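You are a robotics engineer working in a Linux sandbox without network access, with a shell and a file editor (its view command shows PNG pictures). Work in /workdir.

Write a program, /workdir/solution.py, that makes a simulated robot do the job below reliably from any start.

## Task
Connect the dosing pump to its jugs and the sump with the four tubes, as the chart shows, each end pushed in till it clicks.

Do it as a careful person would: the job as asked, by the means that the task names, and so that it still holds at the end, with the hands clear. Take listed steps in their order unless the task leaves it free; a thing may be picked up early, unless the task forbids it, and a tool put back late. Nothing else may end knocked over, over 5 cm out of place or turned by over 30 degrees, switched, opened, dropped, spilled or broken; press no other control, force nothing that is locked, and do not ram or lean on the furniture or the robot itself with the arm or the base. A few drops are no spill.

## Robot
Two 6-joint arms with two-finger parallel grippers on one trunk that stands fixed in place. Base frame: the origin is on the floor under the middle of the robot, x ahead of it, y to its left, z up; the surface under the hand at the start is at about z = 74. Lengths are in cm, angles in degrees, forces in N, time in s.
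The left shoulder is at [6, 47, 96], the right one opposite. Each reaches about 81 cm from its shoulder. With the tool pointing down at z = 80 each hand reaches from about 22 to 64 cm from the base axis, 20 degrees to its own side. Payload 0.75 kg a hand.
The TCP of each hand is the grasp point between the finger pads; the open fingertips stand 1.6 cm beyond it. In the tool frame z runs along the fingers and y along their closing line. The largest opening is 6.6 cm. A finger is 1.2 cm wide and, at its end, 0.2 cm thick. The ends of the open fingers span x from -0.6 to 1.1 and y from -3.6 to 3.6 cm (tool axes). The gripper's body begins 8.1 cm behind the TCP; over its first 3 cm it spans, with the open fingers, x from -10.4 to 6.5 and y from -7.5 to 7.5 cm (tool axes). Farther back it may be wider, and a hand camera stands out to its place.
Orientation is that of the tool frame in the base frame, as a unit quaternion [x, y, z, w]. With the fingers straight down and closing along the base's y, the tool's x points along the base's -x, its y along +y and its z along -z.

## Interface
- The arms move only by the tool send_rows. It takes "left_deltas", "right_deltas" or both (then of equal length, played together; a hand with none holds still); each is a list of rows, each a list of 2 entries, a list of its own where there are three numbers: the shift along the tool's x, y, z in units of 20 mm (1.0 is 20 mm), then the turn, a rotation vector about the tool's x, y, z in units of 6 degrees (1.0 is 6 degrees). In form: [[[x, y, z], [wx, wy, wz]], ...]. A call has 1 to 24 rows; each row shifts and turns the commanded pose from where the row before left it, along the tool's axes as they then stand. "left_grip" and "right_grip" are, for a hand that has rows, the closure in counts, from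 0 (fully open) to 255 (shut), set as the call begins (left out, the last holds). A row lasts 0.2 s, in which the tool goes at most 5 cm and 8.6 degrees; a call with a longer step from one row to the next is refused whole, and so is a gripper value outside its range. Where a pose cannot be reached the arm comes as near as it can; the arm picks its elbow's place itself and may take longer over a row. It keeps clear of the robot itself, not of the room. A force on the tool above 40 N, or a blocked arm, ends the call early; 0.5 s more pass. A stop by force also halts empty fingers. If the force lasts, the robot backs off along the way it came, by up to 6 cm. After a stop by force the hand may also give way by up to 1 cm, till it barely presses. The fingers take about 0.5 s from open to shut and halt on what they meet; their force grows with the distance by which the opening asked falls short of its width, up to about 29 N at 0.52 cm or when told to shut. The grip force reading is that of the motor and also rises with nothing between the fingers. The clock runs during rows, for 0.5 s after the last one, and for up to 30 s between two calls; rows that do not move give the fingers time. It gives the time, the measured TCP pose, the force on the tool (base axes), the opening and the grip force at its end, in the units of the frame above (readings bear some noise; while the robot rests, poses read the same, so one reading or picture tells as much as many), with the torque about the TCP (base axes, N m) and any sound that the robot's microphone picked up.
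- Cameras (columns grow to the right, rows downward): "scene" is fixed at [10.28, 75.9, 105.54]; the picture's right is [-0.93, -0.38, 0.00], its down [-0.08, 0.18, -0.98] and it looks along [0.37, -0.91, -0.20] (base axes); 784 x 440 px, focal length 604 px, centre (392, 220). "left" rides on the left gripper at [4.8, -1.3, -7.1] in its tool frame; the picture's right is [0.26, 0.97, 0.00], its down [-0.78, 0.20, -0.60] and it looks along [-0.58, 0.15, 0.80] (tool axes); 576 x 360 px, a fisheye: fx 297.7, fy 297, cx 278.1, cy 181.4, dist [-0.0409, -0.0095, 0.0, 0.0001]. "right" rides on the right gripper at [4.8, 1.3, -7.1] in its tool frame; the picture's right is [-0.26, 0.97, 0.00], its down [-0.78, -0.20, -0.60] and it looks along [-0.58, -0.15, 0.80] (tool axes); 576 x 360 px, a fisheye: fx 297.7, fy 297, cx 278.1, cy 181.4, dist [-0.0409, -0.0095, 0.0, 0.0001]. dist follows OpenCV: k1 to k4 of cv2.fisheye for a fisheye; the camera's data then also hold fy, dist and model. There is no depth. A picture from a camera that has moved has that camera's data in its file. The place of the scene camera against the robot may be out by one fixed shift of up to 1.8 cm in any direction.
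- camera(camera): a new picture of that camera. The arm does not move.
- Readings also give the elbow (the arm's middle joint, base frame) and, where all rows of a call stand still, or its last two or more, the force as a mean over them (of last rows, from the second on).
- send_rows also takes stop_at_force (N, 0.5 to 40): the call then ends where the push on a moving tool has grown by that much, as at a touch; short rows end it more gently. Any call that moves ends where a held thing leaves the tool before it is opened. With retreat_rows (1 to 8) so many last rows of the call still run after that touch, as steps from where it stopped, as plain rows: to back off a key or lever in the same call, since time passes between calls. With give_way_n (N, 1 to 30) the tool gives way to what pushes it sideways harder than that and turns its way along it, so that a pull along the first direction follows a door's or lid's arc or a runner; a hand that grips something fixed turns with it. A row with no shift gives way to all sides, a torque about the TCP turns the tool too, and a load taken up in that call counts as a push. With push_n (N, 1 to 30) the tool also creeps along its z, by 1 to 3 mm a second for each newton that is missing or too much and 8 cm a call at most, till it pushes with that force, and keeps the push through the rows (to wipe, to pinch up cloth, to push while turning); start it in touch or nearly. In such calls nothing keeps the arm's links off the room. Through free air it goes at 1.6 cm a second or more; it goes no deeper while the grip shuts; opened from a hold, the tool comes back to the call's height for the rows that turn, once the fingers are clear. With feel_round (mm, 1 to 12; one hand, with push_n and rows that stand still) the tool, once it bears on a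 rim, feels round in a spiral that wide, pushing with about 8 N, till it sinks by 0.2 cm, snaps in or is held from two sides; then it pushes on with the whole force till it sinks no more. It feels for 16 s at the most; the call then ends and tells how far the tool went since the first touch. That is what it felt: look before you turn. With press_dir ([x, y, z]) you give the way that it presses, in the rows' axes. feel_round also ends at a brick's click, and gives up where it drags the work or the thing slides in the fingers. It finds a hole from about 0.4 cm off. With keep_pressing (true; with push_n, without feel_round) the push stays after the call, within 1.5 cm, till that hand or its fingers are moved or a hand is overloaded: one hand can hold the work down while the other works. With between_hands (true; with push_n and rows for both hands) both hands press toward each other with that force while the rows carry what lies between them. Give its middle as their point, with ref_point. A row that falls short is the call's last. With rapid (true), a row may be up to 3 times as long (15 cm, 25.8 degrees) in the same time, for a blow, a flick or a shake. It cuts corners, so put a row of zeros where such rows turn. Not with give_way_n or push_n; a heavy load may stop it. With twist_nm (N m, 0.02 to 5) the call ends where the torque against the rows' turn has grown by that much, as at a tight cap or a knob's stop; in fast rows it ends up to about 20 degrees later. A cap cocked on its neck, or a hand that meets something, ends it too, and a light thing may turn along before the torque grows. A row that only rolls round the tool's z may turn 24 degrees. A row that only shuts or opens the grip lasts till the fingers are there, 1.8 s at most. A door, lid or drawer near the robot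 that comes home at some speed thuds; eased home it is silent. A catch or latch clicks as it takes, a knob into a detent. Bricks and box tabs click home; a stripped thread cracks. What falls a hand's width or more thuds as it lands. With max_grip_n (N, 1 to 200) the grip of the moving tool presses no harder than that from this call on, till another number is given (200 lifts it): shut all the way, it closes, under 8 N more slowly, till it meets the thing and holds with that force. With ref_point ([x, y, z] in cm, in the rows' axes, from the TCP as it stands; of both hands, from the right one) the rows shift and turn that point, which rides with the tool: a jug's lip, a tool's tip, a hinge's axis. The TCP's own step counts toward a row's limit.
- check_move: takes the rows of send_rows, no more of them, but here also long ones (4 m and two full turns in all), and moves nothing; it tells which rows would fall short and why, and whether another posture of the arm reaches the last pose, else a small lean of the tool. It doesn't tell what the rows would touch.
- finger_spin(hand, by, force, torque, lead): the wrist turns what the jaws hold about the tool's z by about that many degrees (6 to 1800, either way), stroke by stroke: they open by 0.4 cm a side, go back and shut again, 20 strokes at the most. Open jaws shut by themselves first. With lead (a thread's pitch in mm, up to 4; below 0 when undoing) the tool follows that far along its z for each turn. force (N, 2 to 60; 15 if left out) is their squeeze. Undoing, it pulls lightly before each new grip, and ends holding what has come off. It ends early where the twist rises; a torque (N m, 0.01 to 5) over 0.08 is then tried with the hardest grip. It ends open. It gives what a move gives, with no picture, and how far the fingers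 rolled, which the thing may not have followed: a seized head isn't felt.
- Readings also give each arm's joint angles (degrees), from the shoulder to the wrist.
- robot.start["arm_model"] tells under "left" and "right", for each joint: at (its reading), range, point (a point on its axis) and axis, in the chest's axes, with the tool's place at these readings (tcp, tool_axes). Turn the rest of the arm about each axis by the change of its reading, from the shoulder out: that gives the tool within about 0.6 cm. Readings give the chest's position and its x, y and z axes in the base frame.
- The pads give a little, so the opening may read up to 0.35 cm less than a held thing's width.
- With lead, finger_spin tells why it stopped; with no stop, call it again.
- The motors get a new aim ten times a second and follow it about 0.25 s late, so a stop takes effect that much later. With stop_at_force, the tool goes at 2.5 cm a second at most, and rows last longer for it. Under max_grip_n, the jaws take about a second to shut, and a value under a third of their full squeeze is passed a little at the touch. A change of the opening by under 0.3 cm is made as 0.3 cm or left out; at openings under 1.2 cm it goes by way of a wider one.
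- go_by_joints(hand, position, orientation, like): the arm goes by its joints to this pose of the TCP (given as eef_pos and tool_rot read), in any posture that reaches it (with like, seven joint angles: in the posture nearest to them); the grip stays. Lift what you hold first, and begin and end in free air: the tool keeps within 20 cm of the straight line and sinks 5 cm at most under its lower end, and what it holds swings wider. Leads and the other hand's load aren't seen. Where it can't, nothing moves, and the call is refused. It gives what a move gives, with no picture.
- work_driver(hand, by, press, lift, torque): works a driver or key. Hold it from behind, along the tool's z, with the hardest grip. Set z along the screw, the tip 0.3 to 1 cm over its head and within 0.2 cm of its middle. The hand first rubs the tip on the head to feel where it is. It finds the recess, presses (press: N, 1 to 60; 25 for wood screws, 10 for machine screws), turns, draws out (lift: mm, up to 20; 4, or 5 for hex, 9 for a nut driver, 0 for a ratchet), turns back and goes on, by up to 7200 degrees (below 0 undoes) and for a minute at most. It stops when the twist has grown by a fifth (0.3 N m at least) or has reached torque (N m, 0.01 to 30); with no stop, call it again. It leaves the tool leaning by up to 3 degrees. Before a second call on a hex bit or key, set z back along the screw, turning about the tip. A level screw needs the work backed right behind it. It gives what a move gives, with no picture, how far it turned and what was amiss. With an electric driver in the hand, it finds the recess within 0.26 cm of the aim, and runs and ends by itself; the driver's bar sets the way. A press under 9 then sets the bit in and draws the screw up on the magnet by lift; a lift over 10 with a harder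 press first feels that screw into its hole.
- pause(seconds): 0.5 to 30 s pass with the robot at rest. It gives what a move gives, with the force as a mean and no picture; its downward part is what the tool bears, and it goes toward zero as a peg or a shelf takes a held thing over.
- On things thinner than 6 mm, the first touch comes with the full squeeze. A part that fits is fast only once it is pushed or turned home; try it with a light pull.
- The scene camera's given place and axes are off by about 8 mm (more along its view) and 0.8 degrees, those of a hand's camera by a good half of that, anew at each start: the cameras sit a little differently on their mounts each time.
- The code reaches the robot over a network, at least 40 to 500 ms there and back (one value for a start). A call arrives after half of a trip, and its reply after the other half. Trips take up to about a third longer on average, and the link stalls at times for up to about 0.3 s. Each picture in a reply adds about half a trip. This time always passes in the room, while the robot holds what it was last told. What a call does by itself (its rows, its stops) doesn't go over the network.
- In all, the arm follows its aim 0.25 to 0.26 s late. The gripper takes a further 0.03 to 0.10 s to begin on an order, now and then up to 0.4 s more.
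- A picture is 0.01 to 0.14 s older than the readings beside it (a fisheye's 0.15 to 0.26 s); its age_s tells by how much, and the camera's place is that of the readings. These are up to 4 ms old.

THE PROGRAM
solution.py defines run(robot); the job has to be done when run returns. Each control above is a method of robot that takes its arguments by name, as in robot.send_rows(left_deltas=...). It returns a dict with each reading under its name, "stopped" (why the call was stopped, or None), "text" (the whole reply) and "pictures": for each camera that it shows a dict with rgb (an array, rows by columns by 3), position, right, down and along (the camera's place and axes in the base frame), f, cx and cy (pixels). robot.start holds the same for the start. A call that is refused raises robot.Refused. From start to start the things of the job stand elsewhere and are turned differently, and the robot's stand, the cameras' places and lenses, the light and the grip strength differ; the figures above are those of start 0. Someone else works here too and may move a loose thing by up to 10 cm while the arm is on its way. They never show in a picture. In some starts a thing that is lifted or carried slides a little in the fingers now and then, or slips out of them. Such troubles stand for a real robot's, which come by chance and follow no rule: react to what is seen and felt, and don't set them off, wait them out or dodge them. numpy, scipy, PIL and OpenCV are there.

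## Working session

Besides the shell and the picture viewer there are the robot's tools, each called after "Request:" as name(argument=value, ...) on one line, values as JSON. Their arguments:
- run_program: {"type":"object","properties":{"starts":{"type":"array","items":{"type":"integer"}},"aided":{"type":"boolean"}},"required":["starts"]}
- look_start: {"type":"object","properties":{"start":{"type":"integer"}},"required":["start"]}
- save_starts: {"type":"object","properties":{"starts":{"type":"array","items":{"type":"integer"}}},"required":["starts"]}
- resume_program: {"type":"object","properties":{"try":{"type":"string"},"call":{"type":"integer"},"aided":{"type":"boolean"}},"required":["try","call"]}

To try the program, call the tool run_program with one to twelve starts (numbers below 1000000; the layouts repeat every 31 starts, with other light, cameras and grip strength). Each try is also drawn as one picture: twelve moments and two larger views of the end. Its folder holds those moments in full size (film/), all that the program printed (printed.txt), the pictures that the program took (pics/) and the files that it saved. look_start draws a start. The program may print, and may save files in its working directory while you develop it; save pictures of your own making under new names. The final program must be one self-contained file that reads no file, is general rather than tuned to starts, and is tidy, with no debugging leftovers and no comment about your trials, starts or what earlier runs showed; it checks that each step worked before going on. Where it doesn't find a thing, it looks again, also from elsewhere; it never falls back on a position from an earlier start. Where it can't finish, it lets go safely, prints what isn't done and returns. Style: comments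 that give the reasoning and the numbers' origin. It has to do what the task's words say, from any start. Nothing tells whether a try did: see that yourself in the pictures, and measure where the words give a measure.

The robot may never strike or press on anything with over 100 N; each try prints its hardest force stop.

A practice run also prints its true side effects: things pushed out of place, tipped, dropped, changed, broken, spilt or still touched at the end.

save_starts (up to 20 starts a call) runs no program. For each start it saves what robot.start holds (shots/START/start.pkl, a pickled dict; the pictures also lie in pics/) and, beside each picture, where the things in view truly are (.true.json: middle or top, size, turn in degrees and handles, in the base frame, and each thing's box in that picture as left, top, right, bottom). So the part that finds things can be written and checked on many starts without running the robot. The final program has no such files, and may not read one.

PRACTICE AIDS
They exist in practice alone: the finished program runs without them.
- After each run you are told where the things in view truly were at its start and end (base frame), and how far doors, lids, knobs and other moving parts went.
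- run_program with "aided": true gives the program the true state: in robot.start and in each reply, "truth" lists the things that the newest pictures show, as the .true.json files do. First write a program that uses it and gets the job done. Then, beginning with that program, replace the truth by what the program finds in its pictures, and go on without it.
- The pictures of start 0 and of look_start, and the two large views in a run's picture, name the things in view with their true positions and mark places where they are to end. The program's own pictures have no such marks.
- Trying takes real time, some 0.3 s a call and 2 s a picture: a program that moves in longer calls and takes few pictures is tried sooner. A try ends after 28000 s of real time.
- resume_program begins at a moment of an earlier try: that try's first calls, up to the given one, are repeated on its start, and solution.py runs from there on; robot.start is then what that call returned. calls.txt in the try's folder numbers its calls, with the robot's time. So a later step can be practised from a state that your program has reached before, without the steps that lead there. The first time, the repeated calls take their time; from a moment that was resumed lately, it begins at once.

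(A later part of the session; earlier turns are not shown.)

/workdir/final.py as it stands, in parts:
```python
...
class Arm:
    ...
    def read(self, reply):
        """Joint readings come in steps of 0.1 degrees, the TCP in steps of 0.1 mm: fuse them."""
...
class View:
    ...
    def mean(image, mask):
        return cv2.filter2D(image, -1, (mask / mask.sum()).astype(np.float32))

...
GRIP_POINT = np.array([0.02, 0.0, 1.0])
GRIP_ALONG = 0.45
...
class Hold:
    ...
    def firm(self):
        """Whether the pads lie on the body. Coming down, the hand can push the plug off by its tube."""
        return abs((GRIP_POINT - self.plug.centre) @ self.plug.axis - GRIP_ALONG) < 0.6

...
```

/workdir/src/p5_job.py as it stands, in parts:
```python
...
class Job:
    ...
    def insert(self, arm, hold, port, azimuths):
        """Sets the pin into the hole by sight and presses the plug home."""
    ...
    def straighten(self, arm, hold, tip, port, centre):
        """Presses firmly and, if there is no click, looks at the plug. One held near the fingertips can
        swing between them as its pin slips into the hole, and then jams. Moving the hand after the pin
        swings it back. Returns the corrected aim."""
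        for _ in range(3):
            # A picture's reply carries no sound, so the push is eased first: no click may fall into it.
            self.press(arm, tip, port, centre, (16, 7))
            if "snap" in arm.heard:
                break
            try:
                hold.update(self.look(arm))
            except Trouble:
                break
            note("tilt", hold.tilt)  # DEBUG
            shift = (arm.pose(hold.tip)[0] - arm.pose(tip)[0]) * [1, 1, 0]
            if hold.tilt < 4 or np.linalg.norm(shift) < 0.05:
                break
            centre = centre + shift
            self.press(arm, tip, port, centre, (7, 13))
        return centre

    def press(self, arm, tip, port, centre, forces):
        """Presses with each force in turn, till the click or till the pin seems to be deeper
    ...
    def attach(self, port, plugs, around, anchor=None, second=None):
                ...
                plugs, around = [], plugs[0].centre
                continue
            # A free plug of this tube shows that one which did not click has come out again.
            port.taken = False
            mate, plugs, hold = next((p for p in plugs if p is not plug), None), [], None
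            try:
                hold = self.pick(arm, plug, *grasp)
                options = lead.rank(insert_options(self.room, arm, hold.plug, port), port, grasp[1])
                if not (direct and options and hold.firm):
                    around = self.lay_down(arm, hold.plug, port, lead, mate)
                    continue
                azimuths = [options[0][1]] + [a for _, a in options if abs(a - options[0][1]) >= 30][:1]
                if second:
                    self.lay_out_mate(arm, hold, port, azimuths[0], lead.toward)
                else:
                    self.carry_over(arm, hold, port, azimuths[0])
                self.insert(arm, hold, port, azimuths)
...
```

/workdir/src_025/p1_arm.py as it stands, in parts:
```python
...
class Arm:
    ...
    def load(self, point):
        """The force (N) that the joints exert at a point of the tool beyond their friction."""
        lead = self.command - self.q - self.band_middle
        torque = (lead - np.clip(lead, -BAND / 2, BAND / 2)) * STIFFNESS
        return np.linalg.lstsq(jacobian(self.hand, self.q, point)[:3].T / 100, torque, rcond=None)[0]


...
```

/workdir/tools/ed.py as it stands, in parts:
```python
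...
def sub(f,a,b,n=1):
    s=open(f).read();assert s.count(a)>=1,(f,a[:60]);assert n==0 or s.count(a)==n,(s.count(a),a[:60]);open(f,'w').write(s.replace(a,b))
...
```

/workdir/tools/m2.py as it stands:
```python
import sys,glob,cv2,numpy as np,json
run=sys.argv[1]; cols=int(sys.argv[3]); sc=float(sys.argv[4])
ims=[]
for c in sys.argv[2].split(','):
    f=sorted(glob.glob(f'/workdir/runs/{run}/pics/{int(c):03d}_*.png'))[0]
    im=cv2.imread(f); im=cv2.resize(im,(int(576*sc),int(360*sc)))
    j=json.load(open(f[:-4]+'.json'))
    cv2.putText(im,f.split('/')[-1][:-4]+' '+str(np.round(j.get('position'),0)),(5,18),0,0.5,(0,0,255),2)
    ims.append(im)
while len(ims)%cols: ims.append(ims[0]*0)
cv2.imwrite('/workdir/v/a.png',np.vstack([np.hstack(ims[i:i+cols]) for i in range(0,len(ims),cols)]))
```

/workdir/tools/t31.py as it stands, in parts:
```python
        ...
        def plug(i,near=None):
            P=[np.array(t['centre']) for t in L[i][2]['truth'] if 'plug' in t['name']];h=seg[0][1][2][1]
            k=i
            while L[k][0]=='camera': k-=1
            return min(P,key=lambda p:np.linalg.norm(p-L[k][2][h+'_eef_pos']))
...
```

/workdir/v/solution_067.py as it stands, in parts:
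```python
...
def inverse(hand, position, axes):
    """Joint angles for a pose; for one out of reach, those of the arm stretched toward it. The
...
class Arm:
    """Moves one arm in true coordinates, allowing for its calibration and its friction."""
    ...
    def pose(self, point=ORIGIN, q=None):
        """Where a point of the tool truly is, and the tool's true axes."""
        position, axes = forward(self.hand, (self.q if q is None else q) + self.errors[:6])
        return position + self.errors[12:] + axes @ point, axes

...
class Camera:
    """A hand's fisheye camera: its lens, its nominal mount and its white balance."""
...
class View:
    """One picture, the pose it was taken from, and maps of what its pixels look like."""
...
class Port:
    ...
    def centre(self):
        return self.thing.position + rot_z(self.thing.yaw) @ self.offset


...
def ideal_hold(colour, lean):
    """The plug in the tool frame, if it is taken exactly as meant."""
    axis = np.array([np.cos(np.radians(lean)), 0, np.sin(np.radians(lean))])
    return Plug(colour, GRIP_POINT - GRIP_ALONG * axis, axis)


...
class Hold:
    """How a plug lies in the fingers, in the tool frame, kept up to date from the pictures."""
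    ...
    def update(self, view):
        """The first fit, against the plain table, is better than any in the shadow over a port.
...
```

```bash
cd /workdir/runs/067_start630; grep -n camera calls.txt | awk '{print $1, $2}' | tr '\n' ';' | cut -c1-1600; echo; ls pics | grep png | tr '\n' ' ' | cut -c1-1500; echo; sed -n 95,200p calls.txt | tr '\n' ';'
```

```text
3:3 5.0;5:5 8.6;7:7 11.9;9:9 15.6;11:11 21.3;14:14 29.5;16:16 33.5;18:18 37.1;20:20 40.5;23:23 49.3;25:25 55.3;28:28 64.1;30:30 67.3;32:32 70.7;34:34 74.4;36:36 80.1;39:39 88.1;41:41 92.0;43:43 95.4;45:45 98.7;48:48 107.4;50:50 113.2;53:53 124.8;55:55 127.7;62:62 138.0;72:72 173.5;74:74 176.4;77:77 180.7;93:93 212.5;95:95 216.7;98:98 228.0;100:100 230.6;108:108 242.8;113:113 255.0;115:115 258.0;118:118 262.4;131:131 283.7;143:143 305.8;148:148 315.3;153:153 325.4;172:172 365.5;174:174 370.7;176:176 375.2;178:178 383.0;181:181 393.6;183:183 396.2;188:188 407.8;190:190 413.0;192:192 417.5;195:195 426.8;197:197 429.5;201:201 437.4;203:203 443.9;205:205 448.7;207:207 453.0;209:209 461.4;211:211 466.6;213:213 472.7;215:215 477.5;217:217 484.3;219:219 489.0;221:221 494.9;223:223 500.3;225:225 506.5;227:227 512.1;229:229 518.6;233:233 529.6;236:236 539.4;239:239 548.3;242:242 556.6;245:245 564.2;248:248 572.2;250:250 575.7;252:252 579.2;254:254 583.3;256:256 586.4;258:258 589.6;261:261 601.5;263:263 604.1;271:271 616.1;281:281 648.7;283:283 651.4;286:286 655.7;302:302 686.4;304:304 690.1;306:306 695.4;308:308 698.1;316:316 709.9;321:321 721.5;323:323 724.3;326:326 728.6;338:338 751.3;347:347 779.6;349:349 782.5;357:357 794.5;367:367 825.7;369:369 828.4;372:372 832.6;388:388 864.1;390:390 867.5;392:392 872.7;394:394 875.4;401:401 886.3;406:406 898.0;408:408 901.0;411:411 905.2;428:428 942.4;430:430 945.0;437:437 955.3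;447:447 986.6;449:449 989.5;452:452 993.6;468:468 1024.9;470:470 1028.2;472:472 1033.1;474:474 1035.5;481:481 1045.9;486:486 1058.7;488:488 1061.5;491:491 1065.8;508:

000_left.png 000_right.png 000_scene.png 003_left.png 006_left.png 008_left.png 011_left.png 014_left.png 018_left.png 021_left.png 023_left.png 026_left.png 030_left.png 033_left.png 037_right.png 040_right.png 042_right.png 045_right.png 048_right.png 052_right.png 055_right.png 057_right.png 060_right.png 064_right.png 067_right.png 071_left.png 074_left.png 082_left.png 095_left.png 097_left.png 101_left.png 120_left.png 122_left.png 126_right.png 128_right.png 137_right.png 143_right.png 145_right.png 148_right.png 163_right.png 176_right.png 182_right.png 187_right.png 208_right.png 211_right.png 213_right.png 215_right.png 219_right.png 221_right.png 226_right.png 229_right.png 231_right.png 234_right.png 236_right.png 241_right.png 243_right.png 245_right.png 247_right.png 250_right.png 252_right.png 254_right.png 256_right.png 258_right.png 261_right.png 263_right.png 265_right.png 267_right.png 269_right.png 272_right.png 276_right.png 279_left.png 283_right.png 286_left.png 289_right.png 292_left.png 294_left.png 297_left.png 299_left.png 301_left.png 303_left.png 306_left.png 308_left.png 317_left.png 328_left.png 330_left.png 333_left.png 350_left.png 352_left.png 354_left.png 356_left.png 364_left.png 370_left.png 372_left.png 375_left.png 387_left.png 397_right.png 399_right.png 407_right.png 418_right.png 420_right.png 423_right.png 440_right.png 442_right.png 444_right.png 446_right.png 454_right.png 459_right.png 461_right.png 464_right.png 482_right.png 484

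95 216.7 s camera;96 222.6 s send_rows;97 227.4 s send_rows;98 228.0 s camera;99 230.1 s send_rows;100 230.6 s camera;101 232.5 s send_rows;102 234.0 s send_rows;103 235.8 s send_rows;104 237.4 s send_rows;105 238.7 s send_rows;106 240.8 s send_rows;107 242.4 s send_rows;108 242.8 s camera;109 246.7 s send_rows;110 250.9 s send_rows;111 252.8 s send_rows;112 254.6 s send_rows;113 255.0 s camera;114 257.5 s send_rows;115 258.0 s camera;116 260.1 s send_rows;117 261.9 s send_rows;118 262.4 s camera;119 264.2 s send_rows;120 265.5 s send_rows;121 266.8 s send_rows;122 268.4 s send_rows;123 270.3 s send_rows;124 272.4 s send_rows;125 274.5 s send_rows;126 276.2 s send_rows;127 277.8 s send_rows;128 279.4 s send_rows;129 281.3 s send_rows;130 283.3 s send_rows;131 283.7 s camera;132 285.4 s send_rows;133 286.8 s send_rows;134 288.4 s send_rows;135 290.2 s send_rows;136 292.8 s send_rows;137 294.8 s send_rows;138 296.8 s send_rows;139 298.8 s send_rows;140 300.7 s send_rows;141 302.6 s send_rows;142 305.4 s send_rows;143 305.8 s camera;144 307.9 s send_rows;145 310.2 s send_rows;146 312.1 s send_rows;147 314.9 s send_rows;148 315.3 s camera;149 317.4 s send_rows;150 319.8 s send_rows;151 322.0 s send_rows;152 324.8 s send_rows;153 325.4 s camera;154 327.3 s send_rows;155 329.7 s send_rows;156 332.1 s send_rows;157 333.9 s send_rows;158 335.9 s send_rows;159 338.3 s send_rows;160 340.2 s send_rows;161 342.9 s send_rows;162 345.3 s send_rows;163 347.2 s send_rows;164 349.1 s send_rows;165 350.5 s send_rows;166 351.9 s send_rows;167 353.9 s send_rows;168 355.6 s send_rows;169 357.8 s send_rows;170 359.9 s send_rows;171 365.1 s send_rows;172 365.5 s camera;173 370.2 s send_rows;174 370.7 s camera;175 374.8 s send_rows;176 375.2 s camera;177 382.6 s send_rows;178 383.0 s camera;179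 391.0 s send_rows;180 393.2 s send_rows;181 393.6 s camera;182 395.8 s send_rows;183 396.2 s camera;184 398.0 s send_rows;185 400.4 s send_rows;186 406.4 s send_rows;187 407.4 s send_rows;188 407.8 s camera;189 412.5 s send_rows;190 413.0 s camera;191 417.1 s send_rows;192 417.5 s camera;193 425.1 s send_rows;194 426.4 s send_rows;195 426.8 s camera;196 429.1 s send_rows;197 429.5 s camera;198 431.5 s send_rows;199 433.8 s send_rows;200 436.9 s send_rows;
```

```bash
cd /workdir; python tools/m2.py 067_start630 137,143,145,148,163,176,182,187,208,211,213,215 3 0.9
```

```text
(no output)
```

View /workdir/v/a.png

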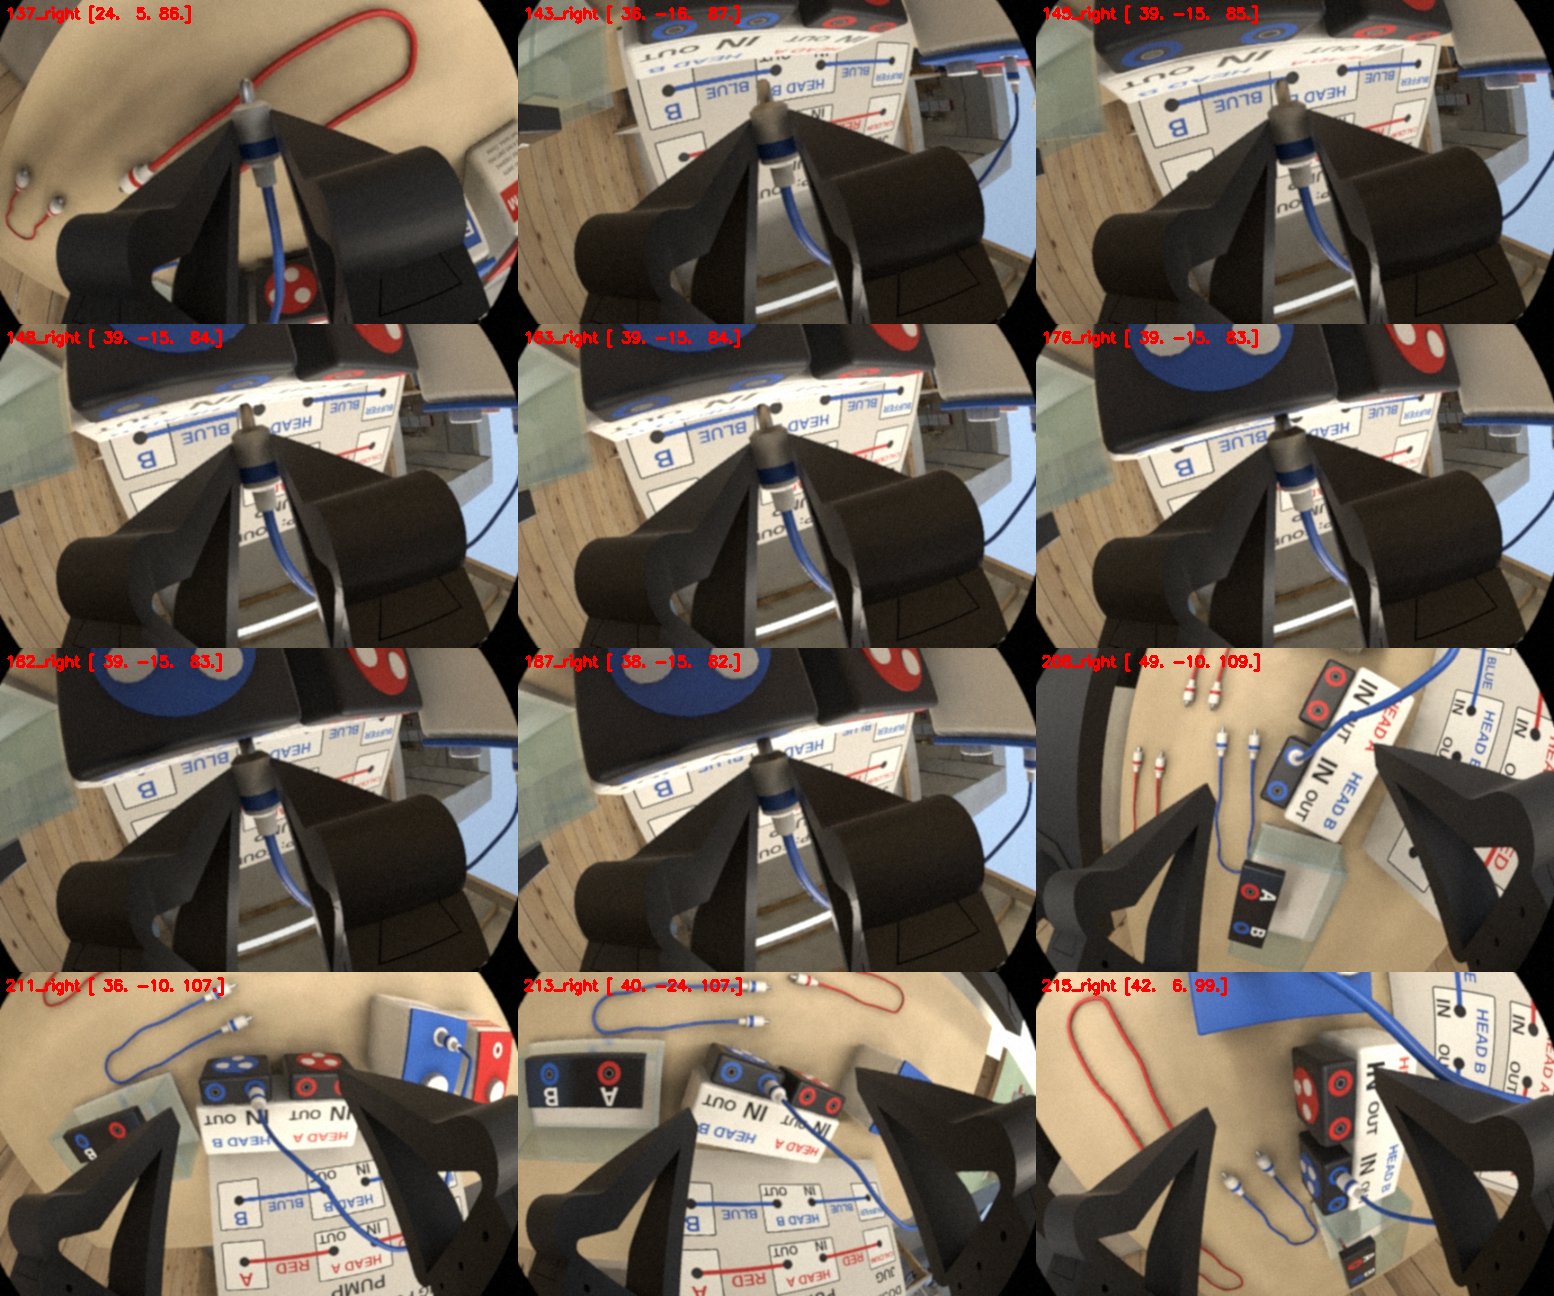

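```bash
cd /workdir; cat > solution.py <<'EOF'
import pickle
def run(robot):
    r = robot.pause(seconds=0.5)
    print([l for l in r["text"].splitlines() if l.startswith(("clock","right_"))])
    r = robot.camera(camera="right")
    for t in r.get("truth", []):
        if "blue tube plug" in t["name"] or "pump" in t["name"]:
            print(t)
EOF
sed -n '/^class Hold/,/^def [a-z_]*(/p' src/p4_room.py
```

```text
class Hold:
    """How a plug lies in the fingers, in the tool frame, kept up to date from the pictures."""

    def __init__(self, arm, expected, view):
        self.arm, view = arm, view.in_tool_frame()
        self.check_grip()
        # It may slide along the pads and swing between them, but hardly toward either. Each start
        # is a slide, the first search widths, and the margin by which its fit has to be better.
        starts = [(0, (), 0), (0, (16, 12, 8), 0.05)] + [(slide, (8,), 0.12) for slide in (-1, -0.5, 0.5, 1, 1.5)]
        fits = [fit_plug([view], Plug(expected.colour, expected.at(slide), expected.axis), np.array([0, 1.0, 0]),
                         (0.5, 0.4, 0.08, 10, 2), (*wide, 5, 3, 2, 1.5, 1.5)) for slide, wide, _ in starts]
        self.plug = self.first = plug = fits[np.argmax([fit.score - start[2] for fit, start in zip(fits, starts)])]
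        self.edges = cross_edges(view, plug)[2]
        note("held", plug.centre, plug.axis, [f.score for f in fits], plug=plug.moved(*arm.pose()))  # DEBUG
        if plug.score < 0.4:
            raise Trouble("the plug lies askew in the fingers")

    @property
    def tip(self):
        return self.plug.at(PIN_TIP)

    @property
    def tilt(self):
        """How many degrees the pin points away from straight down."""
        return np.degrees(np.arccos(min(1, -self.arm.pose()[1][2] @ self.plug.axis)))

    @property
    def firm(self):
        """Whether the pads lie on the body. Coming down, the hand can push the plug off by its tube."""
        return abs((GRIP_POINT - self.plug.centre) @ self.plug.axis - GRIP_ALONG) < 0.6

    def check_grip(self):
        if abs(self.arm.opening - HELD_WIDTH) > 0.3:
            raise Trouble("the plug is not in the fingers")

    def shifted(self, swing, slide):
        plug = Plug(self.first.colour, self.first.at(slide) - GRIP_POINT, self.first.axis)
        return plug.moved(GRIP_POINT, rot_y(swing))

    def update(self, view):
        """The first fit, against the plain table, is better than any in the shadow over a port.
        So only the edges' shifts since then are used. The hanging tube often swings the plug by
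        some 5 degrees, which shifts the band alone; a slide shifts the tail's end as well."""
        self.check_grip()
        view, results = view.in_tool_frame(), []
        for slide in (0, 0.14, -0.14, 0.28, -0.28, 0.42, -0.42):
            pixels, normals, offsets = cross_edges(view, self.shifted(0, slide))
            misses = np.nan_to_num(offsets - self.edges, nan=99)
            rows = np.column_stack([((cross_edges(view, self.shifted(*step))[0] - pixels) * normals).sum(1) * 100
                                    for step in np.eye(2) / 100 + [0, slide]])
            spread = (0.15, 0.3) if slide or 1.3 < abs(np.median(misses[-4:])) < 9 else (0.08, 0.015)
            change = robust_step(rows, misses, np.ones(len(rows)), np.diag(1 / np.array(spread)), np.zeros(2), 1.0)
            results.append((np.mean(abs(misses - rows @ change) < 1), tuple(change + [0, slide])))
            if results[-1][0] > 0.65:
                break
        share, change = max(results)
        note("hold change", np.degrees(change[0]), change[1], share)  # DEBUG
        if share < 0.4:
            raise Trouble("the plug has slipped in the fingers")
        self.plug = self.shifted(*change)


def pick_options(room, arm, plug, leans):
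```

Request:
resume_program(try="067_start630", call=153, aided=true)

```text
start 630: the program ran to its end; ended at 328 s after 2 calls; force stops 0; side effects: dose b in plug is still touched; picture: runs/068_start630/film.png
truly, at the start (base frame, cm): red dosing tube middle [32.2, 2.6, 74.4]; red tube plug middle [30.8, -8.9, 74.8], turned 5.0 degrees; red tube plug middle [34.9, -8.7, 74.8], turned 178.0 degrees; blue dosing tube middle [32.6, 14.7, 74.4]; blue tube plug middle [26.9, 4.0, 74.8], turned 151.0 degrees; blue tube plug middle [33.7, 3.0, 74.8], turned -98.0 degrees; red dosing tube middle [26.2, -31.5, 74.4]; red tube plug middle [23.6, -20.1, 74.8], turned 3.0 degrees; red tube plug middle [28.2, -20.0, 74.8], turned 179.0 degrees; blue dosing tube middle [41.7, -25.4, 74.4]; blue tube plug middle [37.5, -14.5, 74.8], turned -172.0 degrees; blue tube plug middle [42.0, -13.7, 74.8], turned 13.0 degrees; nano sump middle [51.7, -34.3, 79.3], turned -89.0 degrees; buffer jug middle [47.3, 6.9, 79.9], turned -101.0 degrees; calcium jug middle [49.5, 19.0, 79.9], turned -90.0 degrees; twin dosing pump middle [51.9, -11.2, 78.0], turned -101.0 degrees
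truly, at the end (base frame, cm): red dosing tube middle [32.2, 2.6, 74.4]; red tube plug middle [30.8, -8.9, 74.8], turned 2.0 degrees; red tube plug middle [34.9, -8.7, 74.8], turned -177.0 degrees; blue dosing tube middle [49.1, -3.3, 93.8]; blue tube plug middle [44.4, 7.5, 85.7], turned 102.0 degrees; blue tube plug middle [47.3, -13.0, 83.5], turned -138.0 degrees; red dosing tube middle [26.2, -31.5, 74.4]; red tube plug middle [23.6, -20.1, 74.8], turned 3.0 degrees; red tube plug middle [28.2, -20.0, 74.8], turned 179.0 degrees; blue dosing tube middle [41.7, -25.4, 74.4]; blue tube plug middle [37.5, -14.5, 74.8], turned -172.0 degrees; blue tube plug middle [42.0, -13.7, 74.8], turned 13.0 degrees; twin dosing pump middle [51.5, -11.1, 78.1], turned -101.0 degrees; buffer jug middle [47.3, 6.9, 79.9], turned -101.0 degrees; nano sump middle [51.7, -34.3, 79.3], turned -89.0 degrees; tubing chart middle [71.7, -3.8, 87.3], turned -94.0 degrees
['clock: 327.0', 'right_eef_pos: [46.21, -12.56, 84.48]', 'right_tool_rot: [-0.174, 0.794, 0.099, 0.574]', 'right_wrist_force: [0.8, 2.1, 8.3]', 'right_mean force: [1.85, 2.96, 8.03]', 'right_moment: [0.02, -0.03, 0.01]', 'right_grip_width: 1.3', 'right_finger_force: 33.3', 'right_joint angles: [50.3, 34.0, 0.0, 118.6, -143.0, 47.9, 160.3]', 'right_elbow: [19.91, -30.31, 117.5]']
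{'name': 'blue tube plug', 'centre': [44.4, 7.5, 85.7], 'size': [1.5, 1.5, 4.2], 'yaw': 102.0, 'tilt': 1, 'foot_top_z': [83.6, 87.8]}
{'name': 'blue tube plug', 'centre': [47.3, -13.0, 83.5], 'size': [1.5, 1.5, 4.2], 'yaw': -138.0, 'tilt': 5, 'foot_top_z': [81.3, 85.7]}
{'name': 'blue tube plug', 'centre': [37.5, -14.5, 74.8], 'size': [1.5, 1.5, 4.2], 'yaw': -172.0, 'tilt': 90, 'foot_top_z': [74.0, 75.5]}
{'name': 'blue tube plug', 'centre': [42.0, -13.7, 74.8], 'size': [1.5, 1.5, 4.2], 'yaw': 13.0, 'tilt': 90, 'foot_top_z': [74.0, 75.5]}
{'name': 'twin dosing pump', 'centre': [51.5, -11.1, 78.1], 'size': [19.0, 10.4, 8.0], 'yaw': -101.0, 'tilt': 5, 'foot_top_z': [73.7, 82.6]}
```

```bash
cd /workdir; cp solution.py probe4_solution.py; cp v/solution_067.py solution.py; sed -n 275,368p src/p5_job.py
```

```text
        options = []
        for cost, laid in sorted(spots, key=lambda spot: spot[0])[:250]:
            cost += 2 * shortfall(self.room.distance(np.array([laid.at(-1), laid.at(2)]), table=False), 4, 1.5)
            if cost == np.inf or any(cost > option[0] for option in options):
                continue
            puts = pick_options(self.room, arm, laid, [np.clip(lean, -15, 42)])
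            if puts:
                ways = self.ways_to_connect(laid, port, lead, [USUAL_LEAN])
                options.append((cost + puts[0][0] + (ways[0][0] if ways else 9), laid, puts[0][1:3]))
        if not options:
            raise Trouble("there is no room to lay the plug down")
        _, laid, grasp = min(options, key=lambda option: option[0])
        note("lay down", laid.centre, laid.axis, grasp)  # DEBUG
        # The hand goes to the pose that was found clear, however the plug lies in its fingers.
        axes, place = pick_axes(laid, *grasp), laid.at(GRIP_ALONG)
        self.go(arm, arm.joints_for(place + UP * 3, axes, GRIP_POINT), GRIP_POINT, step=2)
        arm.move(place + UP * 0.5, axes, GRIP_POINT, step=1)
        self.let_go(arm)
        return laid.centre

    # ---- putting a plug into a port ----

    def rest_place(self, first, second, curl):
        """Where a tube's free end should come to lie once the other is in the first port: in
        the open, where some arm can take it and bring it to the second port."""
        options = []
        for angle in range(-20, 41, 10):
            centre = first.centre + heading(180 + first.side * angle) * REST_DISTANCE
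            centre[2] = TABLE + rest_height(REST_DIP)
            axis = heading(180 + first.side * angle + curl * REST_TURN) * np.cos(REST_DIP) - UP * np.sin(REST_DIP)
            ways = self.ways_to_connect(Plug(first.colour, centre, axis), second, Lead(first.centre), [USUAL_LEAN])
            # The table ends at about x = 21, and the plug first touches down 6 cm farther out.
            crowding = ((max(0, 10 - self.room.distance(centre[None] + UP, table=False, loose=False)) / 3) ** 2
                        + (max(0, 5 - self.room.tube_distance(centre[None])) / 5) ** 2
                        + (max(0, 31 - centre[0]) / 2) ** 2)
            options.append((min(ways[0][0] if ways else 3, 3) + crowding + ((angle - 10) / 20) ** 2, tuple(centre)))
        return np.array(min(options)[1])

    def ways_to_connect(self, plug, port, lead, leans):
        """Ways to take a plug to a port as (cost, arm, (lean, roll, opening)), best first."""
        ways = []
        for arm in self.arms:
            for lean in leans:
                picks = pick_options(self.room, arm, plug, [lean])
                puts = picks and insert_options(self.room, arm, ideal_hold(plug.colour, lean), port)
                if puts:
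                    cost, grasp = min((cost + lead.rank(puts, port, grasp[1])[0][0], grasp) for cost, *grasp in picks)
                    ways.append((cost + ((lean - USUAL_LEAN) / 12) ** 2, arm, grasp))
        return sorted(ways, key=lambda way: way[0])

    def lay_out_mate(self, arm, hold, port, azimuth, rest):
        """Lifts the whole tube by the held plug and sets its free end down at its place of rest.
        A tube arches to the side that its plug's tail last leaned to, and the arch then follows
        any turn of the upright plug. So the hand does all its turning first, high up in the
        open, and comes down with the tail leaning toward that place."""
        away = unit((rest - port.centre) * [1, 1, 0])
        over = np.r_[(port.centre + away * HANG_OUT)[:2], HANG_HEIGHT]
        clear = np.array([31.0, arm.side * max(arm.side * over[1], 10), HANG_HEIGHT])
        hinge = np.cross(unit((clear - SHOULDER[arm.hand]) * [1, 1, 0]), UP)
        # Each stage lists its orientations by preference; the first within reach is taken.
        tilts = [turn(hinge * tilt) for tilt in (0, 0.2, 0.4, 0.6)]
        stages = [(clear, [tilt @ rot_z(np.radians(tail)) @ FINGERS_DOWN for tilt in tilts], 1)
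                  for tail in (bearing(-arm.pose()[1] @ hold.plug.axis), azimuth)]
        leaning = [turn(np.cross(UP, away) * lean) @ upright_axes(hold.plug, azimuth) for lean in (0.9, 0.7, 0.5, 0.3)]
        stages += [(clear, leaning, 3), (over, leaning, 6), (port.centre + away * 5 + UP * 8, leaning, 1)]
        self.rise(arm, 12)
        for place, orientations, pause in stages:
            for axes in orientations:
                goal = arm.joints_for(place, axes, GRIP_POINT)
                if joint_margin(goal) > 3 and (place is clear or abs(goal - arm.q).max() < 2):
                    self.go(arm, goal, GRIP_POINT, step=2, rest=pause)
                    note("hang", place, bearing(away), [a is axes for a in orientations].index(True), np.degrees(arm.q))  # DEBUG
                    break

    def carry_over(self, arm, hold, port, azimuth):
        """Brings a tube's second plug over its port. The hand's second camera stands out along the
        tube; carried low, it could dive under the tube's arch and drag the jug along by it."""
        self.rise(arm, CARRY_HEIGHT - arm.pose(GRIP_POINT)[0][2])
        for height in (CARRY_HEIGHT, CARRY_HEIGHT - 3):
            place = np.r_[(port.centre - heading(azimuth) * 3)[:2], height]
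            goal = arm.joints_for(place, upright_axes(hold.plug, azimuth), GRIP_POINT)
            if joint_margin(goal) > 0:
                return self.go(arm, goal, GRIP_POINT, step=2.5)

    def see_port(self, view, port, centre, search):
        """The port's ring in a close view, which measures it from the same place as the pin."""
        on_jug = port.thing.kind == "jug"
        if search:
            seen = [view.on_plane(view.project(c), port.thing.top)
                    for *look, c in find_rings(view, centre[:2] - 4, centre[:2] + 4) if look == [port.colour, on_jug]]
            centre = next((c for c in seen if np.linalg.norm(c - centre) < 1.5), centre)
        fitted, share = fit_ring([view], port.colour, on_jug, centre, (0.3, 0.3, 0.15), (6, 4, 2, 2, 1.5))
        if not search:
            # From lower down the ring is a thin ellipse, which tells little about its distance.
```

```bash
cd /workdir; for n in 148 163 176 182 187; do python -c "
import json;j=json.load(open('runs/067_start630/pics/${n}_right.json'));print($n,j['position'],j['along'])"; done
cat > /tmp/lean.py <<'EOF'
import sys,glob,pickle,numpy as np
sys.path[:0]=['/workdir/tools','/workdir/src']
rows=[]
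for f in sorted(glob.glob('/workdir/runs/*/state.pkl')):
    run=f.split('/')[-2]
    if int(run[:3])<21: continue
    try: N=pickle.load(open(f,'rb'))['notes']
    except Exception as e: continue
    cur=None
    for n in N:
        k=n[1][0]
        if k=='way': way=n[1]
        if k=='held':
            cur=dict(run=run,lean=np.degrees(np.arcsin(n[1][2][2])),at=0,sh=0,ins=None,snap=False,f=0,want=way[2][4][0] if len(way)>2 and isinstance(way[2],tuple) else None,call=n[0]); rows.append(cur)
        if cur is None: continue
        if k=='insert': cur['ins']=n[1][1]
        if k=='at': cur['at']+=1
        if k=='shoulder': cur['sh']+=1
        if k=='press':
            cur['f']=max(cur['f'],n[1][1]); cur['snap']|='snap' in n[1][-1]
R=[r for r in rows if r['ins']]
print(len(rows),len(R))
for lo,hi in ((0,20),(20,24),(24,27),(27,30),(30,35),(35,45),(45,50),(50,90)):
    S=[r for r in R if lo<=r['lean']<hi]
    if S: print(lo,hi,len(S),'first try',np.mean([r['at']==1 for r in S]).round(2),'shoulder',sum(r['sh']>0 for r in S),'no snap',sum(not r['snap'] for r in S),'f',np.mean([r['f'] for r in S]).round(1))
for r in R:
    if r['lean']<28: print(r)
EOF
python /tmp/lean.py; sed -n '/^def insert_options/,/^class /p' src/p4_room.py
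```

```text
148 [38.71, -15.0, 84.2] [0.9428, 0.2385, 0.2331]
163 [38.69, -14.83, 84.22] [0.9429, 0.2336, 0.2377]
176 [38.86, -14.67, 82.84] [0.9401, 0.2305, 0.2514]
182 [38.57, -14.69, 82.57] [0.9337, 0.2321, 0.2726]
187 [38.08, -14.67, 82.22] [0.9257, 0.2376, 0.2942]
1172 998
0 20 1 first try 0.0 shoulder 0 no snap 0 f 19.0
20 24 1 first try 1.0 shoulder 0 no snap 0 f 19.0
24 27 3 first try 0.67 shoulder 0 no snap 1 f 13.7
27 30 7 first try 0.71 shoulder 2 no snap 4 f 16.1
30 35 146 first try 0.88 shoulder 5 no snap 8 f 16.8
35 45 834 first try 0.95 shoulder 26 no snap 40 f 16.3
45 50 4 first try 1.0 shoulder 0 no snap 0 f 15.5
50 90 2 first try 1.0 shoulder 2 no snap 2 f 10.0
{'run': '022_start0', 'lean': np.float64(24.20600987816766), 'at': 0, 'sh': 0, 'ins': 'pump A in', 'snap': False, 'f': 0, 'want': 33, 'call': 176}
{'run': '023_start14', 'lean': np.float64(27.842105407265876), 'at': 1, 'sh': 2, 'ins': 'pump A out', 'snap': False, 'f': 30, 'want': 33, 'call': 301}
{'run': '027_start134', 'lean': np.float64(22.985078989141947), 'at': 1, 'sh': 0, 'ins': 'pump B in', 'snap': True, 'f': 19, 'want': 40, 'call': 110}
{'run': '028_start160', 'lean': np.float64(27.975985688605196), 'at': 1, 'sh': 1, 'ins': 'pump B in', 'snap': False, 'f': 25, 'want': 33, 'call': 140}
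{'run': '030_start160', 'lean': np.float64(26.319969877005835), 'at': 1, 'sh': 0, 'ins': 'pump B in', 'snap': True, 'f': 19, 'want': 40, 'call': 130}
{'run': '032_start230', 'lean': np.float64(26.2466041964156), 'at': 1, 'sh': 0, 'ins': 'pump A out', 'snap': True, 'f': 22, 'want': 33, 'call': 272}
{'run': '034_start267', 'lean': np.float64(27.734384296301343), 'at': 0, 'sh': 0, 'ins': 'pump A out', 'snap': False, 'f': 0, 'want': 33, 'call': 273}
{'run': '043_start361', 'lean': np.float64(27.414874951669834), 'at': 1, 'sh': 0, 'ins': 'pump B in', 'snap': True, 'f': 19, 'want': 33, 'call': 183}
{'run': '045_start408', 'lean': np.float64(18.458960527860253), 'at': 2, 'sh': 0, 'ins': 'pump B in', 'snap': True, 'f': 19, 'want': 40, 'call': 132}
def insert_options(room, arm, held, port):
    """Ways to put a held plug into a port as (cost, azimuth)."""
    options, tip = [], held.at(PIN_TIP)
    outline = hand_outline(arm.side, 2.6)
    fingers = outline[:, 2] > -3
    for azimuth in range(-130, 131, 10):
        axes = upright_axes(held, azimuth)
        place = port.centre - UP * SEATED_DEPTH
        q, above = (arm.joints_for(place + UP * h, axes, tip) for h in (0, 7))
        reach = shortfall(min(joint_margin(q), joint_margin(above)), 20, 3)
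        if reach == np.inf or abs(q - above).max() > 1:
            continue
        points = place + (outline - tip) @ axes.T
        cost = (reach + shortfall(room.distance(points[fingers], skip=port), 0.5, 0.0)
                + 2 * shortfall(room.distance(points[~fingers], skip=port), 2.0, 0.4))
        if cost < np.inf:
            options.append((cost, azimuth))
    return options
```

Request:
save_starts(starts=[630])

```text
shots/630: start.pkl, pics/000_scene.true.json, pics/000_right.true.json, pics/000_left.true.json
```

```bash
cd /workdir; cat > /tmp/h.py <<'EOF'
import sys,pickle,json,types,numpy as np,cv2,importlib.util
spec=importlib.util.spec_from_file_location('s','/workdir/v/solution_067.py');S=importlib.util.module_from_spec(spec);spec.loader.exec_module(S)
robot=types.SimpleNamespace(start=pickle.load(open('/workdir/shots/630/start.pkl','rb')))
arm=S.Arm(robot,'right');cam=S.Camera(arm)
def view(n):
    f=f'/workdir/runs/067_start630/pics/{n:03d}_right';j=json.load(open(f+'.json'))
    u,_,v=np.linalg.svd(np.array([j['right'],j['down'],j['along']],float).T);axes=u@v@cam.mount_axes.T
    arm.q=S.inverse('right',np.array(j['position'])-axes@cam.mount_position,axes)
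    return S.View(cam,cv2.imread(f+'.png')[:,:,::-1].copy())
view(37);arm.opening=1.35
for lean in (20,30,40):
    h=S.Hold(arm,S.ideal_hold('blue',lean),view(137))
    print('start',lean,'lean',np.degrees(np.arcsin(h.plug.axis[2])).round(1),h.plug.centre.round(2),round(h.plug.score,2),h.firm)
    for n in (143,145,148,163,176,182,187):
        try: h.update(view(n))
        except S.Trouble as t: print(n,t);continue
        if n==163: tip=h.tip
        print('  ',n,np.degrees(np.arcsin(h.plug.axis[2])).round(1),'tilt',round(h.tilt,1),(arm.pose()[1]@h.plug.axis).round(3),arm.pose(h.tip)[0].round(2),(arm.pose(h.tip)[0]-arm.pose(tip)[0]).round(2) if n>163 else '')
EOF
python /tmp/h.py
```

```text
start 20 lean 24.9 [-0.5  0.2  1.3] 0.69 True
   143 24.9 tilt 2.8 [ 0.027 -0.04  -0.999] [ 45.48 -13.36  86.15] 
   145 24.5 tilt 2.6 [ 0.038 -0.025 -0.999] [ 48.71 -12.02  84.36] 
   148 25.2 tilt 3.2 [ 0.055 -0.01  -0.998] [ 48.38 -12.18  83.38] 
   163 23.9 tilt 2.3 [ 0.038 -0.015 -0.999] [ 48.33 -12.07  83.46] 
   176 15.6 tilt 6.2 [-0.083 -0.069 -0.994] [ 48.23 -12.06  82.28] [-0.3  -0.12  0.06]
   182 15.9 tilt 4.5 [-0.058 -0.053 -0.997] [ 47.94 -12.01  82.23] [-0.28 -0.12  0.05]
   187 16.0 tilt 3.0 [-0.037 -0.036 -0.999] [ 47.43 -11.88  82.1 ] [-0.28 -0.12  0.05]
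start 30 lean 25.5 [-0.49  0.21  1.28] 0.69 True
   143 25.7 tilt 3.0 [ 0.041 -0.034 -0.999] [ 45.5  -13.35  86.16] 
   145 25.0 tilt 2.9 [ 0.045 -0.021 -0.999] [ 48.71 -12.01  84.37] 
   148 25.8 tilt 3.7 [ 0.063 -0.006 -0.998] [ 48.39 -12.17  83.39] 
   163 24.1 tilt 2.5 [ 0.041 -0.014 -0.999] [ 48.33 -12.07  83.46] 
   176 15.6 tilt 6.1 [-0.082 -0.068 -0.994] [ 48.21 -12.06  82.27] [-0.3  -0.12  0.05]
   182 16.6 tilt 3.9 [-0.048 -0.048 -0.998] [ 47.95 -12.    82.23] [-0.27 -0.11  0.06]
   187 16.6 tilt 2.5 [-0.028 -0.032 -0.999] [ 47.43 -11.88  82.1 ] [-0.27 -0.11  0.05]
start 40 lean 25.1 [-0.49  0.2   1.29] 0.7 True
   143 25.2 tilt 2.8 [ 0.032 -0.038 -0.999] [ 45.48 -13.36  86.16] 
   145 24.6 tilt 2.6 [ 0.039 -0.024 -0.999] [ 48.7  -12.02  84.36] 
   148 25.5 tilt 3.4 [ 0.06  -0.008 -0.998] [ 48.38 -12.18  83.39] 
   163 24.1 tilt 2.5 [ 0.04  -0.014 -0.999] [ 48.33 -12.07  83.46] 
   176 15.5 tilt 6.3 [-0.085 -0.07  -0.994] [ 48.21 -12.06  82.27] [-0.31 -0.12  0.06]
   182 16.4 tilt 4.1 [-0.051 -0.05  -0.997] [ 47.94 -12.01  82.23] [-0.27 -0.11  0.05]
   187 16.2 tilt 2.8 [-0.034 -0.035 -0.999] [ 47.42 -11.89  82.1 ] [-0.28 -0.12  0.05]
```

```bash
cd /workdir; for f in $(grep -l "tilt" runs/0[4-6]*/notes.txt); do echo "== $f"; grep -E "tilt|hold change|press|shoulder|insert" $f | awk '/tilt/{print prev2; print prev; print; n=5; next} n>0{print; n--} {prev2=prev; prev=$0}' | cut -c1-120 | awk '!s[$0]++' > /tmp/t.txt; grep -E -B1 -A5 "tilt (4|5|6|7|8|9|1[0-9])\." /tmp/t.txt | head -40; done 2>/dev/null | head -150
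```

```text
== runs/060_start166/notes.txt
== runs/060_start232/notes.txt
== runs/060_start239/notes.txt
355 hold change 6.91 -0.01 1.00
355 tilt 4.44
356 press 7 [0.03 0.03 -0.54] [-0.40 -0.70 9.80] 
357 press 13 [0.04 0.02 -0.53] [-1.00 -0.10 15.50] 
358 press 16 [0.05 0.02 -0.52] [-1.60 -2.80 20.20] 
359 hold change 7.10 -0.01 0.96
359 tilt 5.32
360 press 7 [0.02 0.04 -0.54] [-3.80 -6.20 9.30] 
361 press 13 [0.04 0.04 -0.53] [-2.50 -3.80 17.50] 
362 press 16 [0.06 0.04 -0.53] [-0.70 0.70 20.10] 
363 hold change 8.24 -0.01 0.96
363 tilt 5.98
364 press 7 [0.06 0.07 -0.55] [-1.00 0.00 9.20] 
365 press 13 [0.06 0.05 -0.54] [-2.50 -3.70 17.40] 
366 press 19 [0.07 0.06 -0.56] [-0.90 0.10 22.80] 
367 press 19 [0.10 0.07 -0.61] [-0.40 2.20 22.90] 
368 press 19 [-0.30 0.00 -1.11] [-4.70 -4.80 22.40] heard: snap
--
450 hold change 6.70 -0.04 0.88
450 tilt 4.74
451 press 7 [0.38 0.05 -0.59] [3.10 2.30 10.40] 
452 press 13 [0.35 0.02 -0.60] [0.60 0.30 15.80] 
453 press 16 [0.34 0.03 -0.60] [1.80 1.90 19.50] 
454 hold change 7.20 -0.04 0.88
454 tilt 4.38
455 press 7 [0.55 0.08 -0.62] [3.20 1.00 8.00] 
456 press 13 [0.30 -0.02 -0.69] [0.80 0.90 17.40] 
457 press 16 [0.30 -0.02 -0.69] [-0.80 -1.50 21.90] 
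458 hold change 5.71 -0.06 0.92
458 tilt 2.17
== runs/060_start303/notes.txt
360 hold change 7.12 -0.15 0.96
360 tilt 4.47
361 press 7 [-0.08 0.15 -0.75] [2.30 -0.10 12.90] 
362 press 13 [-0.07 0.15 -0.75] [-2.90 -0.40 19.50] 
363 press 16 [-0.07 0.12 -1.07] [-0.50 0.40 19.90] 
364 hold change 4.56 -0.26 0.96
364 tilt 2.15
== runs/060_start330/notes.txt
407 hold change 7.01 -0.03 0.81
407 tilt 4.32
408 press 7 [0.23 0.09 -0.76] [2.50 1.50 7.80] 
409 press 13 [0.14 0.05 -0.84] [-1.10 -1.20 16.50] 
410 press 16 [0.15 0.06 -0.99] [1.60 1.50 19.10] heard: snap
== runs/060_start414/notes.txt
282 hold change 8.06 -0.08 0.88
282 tilt 5.41
283 press 7 [-0.09 0.24 -0.60] [-3.00 -0.10 12.50] 
284 press 13 [-0.08 0.23 -0.61] [4.00 0.90 17.70] 
285 press 16 [-0.08 0.23 -0.61] [5.00 0.10 19.20] 
286 hold change 6.47 -0.10 0.85
286 tilt 3.46
```

```bash
cd /workdir/tools; cat > /tmp/e.py <<'EOF'
import sys; sys.path.insert(0,'/workdir/tools')
from ed import sub
f="../src/p5_job.py"
sub(f,"""        for _ in range(3):
            # A picture's reply carries no sound, so the push is eased first: no click may fall into it.
            self.press(arm, tip, port, centre, (16, 7))
""","""        aim, last_swing = centre, np.inf
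        for _ in range(3):
            # A picture's reply carries no sound, so the push is eased first: no click may fall into it.
            self.press(arm, tip, port, aim, (16, 7))
""")
sub(f,"""            if hold.tilt < 4 or np.linalg.norm(shift) < 0.05:
                break
            centre = centre + shift
            self.press(arm, tip, port, centre, (7, 13))
        return centre
""","""            swing = np.linalg.norm(shift)
            if swing > 0.85 * last_swing:
                # The plug has not swung back, so the port has come along: the pump tips easily.
                self.press(arm, tip, port, centre, (7, 13))
                return centre
            if hold.tilt < 4 or swing < 0.05:
                break
            aim, last_swing = aim + shift, swing
            self.press(arm, tip, port, aim, (7, 13))
        return aim
""")
sub(f,"""direct and options and hold.firm)""","""direct and options and hold.usable)""")
sub("../src/p4_room.py","""    def firm(self):
        \"\"\"Whether the pads lie on the body. Coming down, the hand can push the plug off by its tube.\"\"\"
        return abs((GRIP_POINT - self.plug.centre) @ self.plug.axis - GRIP_ALONG) < 0.6
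""","""    def usable(self):
        \"\"\"Whether the plug can be put in as it is held. Coming down, the hand can push it off by its
        tube, so that the pads miss the body. And with fingers that lean by less than 28 degrees, the
        camera would be nearly level with the port and see its ring edge-on.\"\"\"
        on_body = abs((GRIP_POINT - self.plug.centre) @ self.plug.axis - GRIP_ALONG) < 0.6
        return on_body and self.plug.axis[2] > np.sin(np.radians(28))
""")
EOF
python /tmp/e.py && python build.py && cd .. && grep -n "\.firm" final.py; diff final.py v/solution_067.py; python -c "import ast;ast.parse(open('final.py').read())" && cp final.py solution.py && cp final.py v/solution_069.py && cp -r src src_069
```

```text
1883 lines
1142,1147c1142,1144
<     def usable(self):
<         """Whether the plug can be put in as it is held. Coming down, the hand can push it off by its
<         tube, so that the pads miss the body. And with fingers that lean by less than 28 degrees, the
<         camera would be nearly level with the port and see its ring edge-on."""
<         on_body = abs((GRIP_POINT - self.plug.centre) @ self.plug.axis - GRIP_ALONG) < 0.6
<         return on_body and self.plug.axis[2] > np.sin(np.radians(28))
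---
>     def firm(self):
>         """Whether the pads lie on the body. Coming down, the hand can push the plug off by its tube."""
>         return abs((GRIP_POINT - self.plug.centre) @ self.plug.axis - GRIP_ALONG) < 0.6
1682d1678
<         aim, last_swing = centre, np.inf
1685c1681
<             self.press(arm, tip, port, aim, (16, 7))
---
>             self.press(arm, tip, port, centre, (16, 7))
1693,1698c1689
<             swing = np.linalg.norm(shift)
<             if swing > 0.85 * last_swing:
<                 # The plug has not swung back, so the port has come along: the pump tips easily.
<                 self.press(arm, tip, port, centre, (7, 13))
<                 return centre
<             if hold.tilt < 4 or swing < 0.05:
---
>             if hold.tilt < 4 or np.linalg.norm(shift) < 0.05:
1700,1702c1691,1693
<             aim, last_swing = aim + shift, swing
<             self.press(arm, tip, port, aim, (7, 13))
<         return aim
---
>             centre = centre + shift
>             self.press(arm, tip, port, centre, (7, 13))
>         return centre
1810c1801
<                 if not (direct and options and hold.usable):
---
>                 if not (direct and options and hold.firm):
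```

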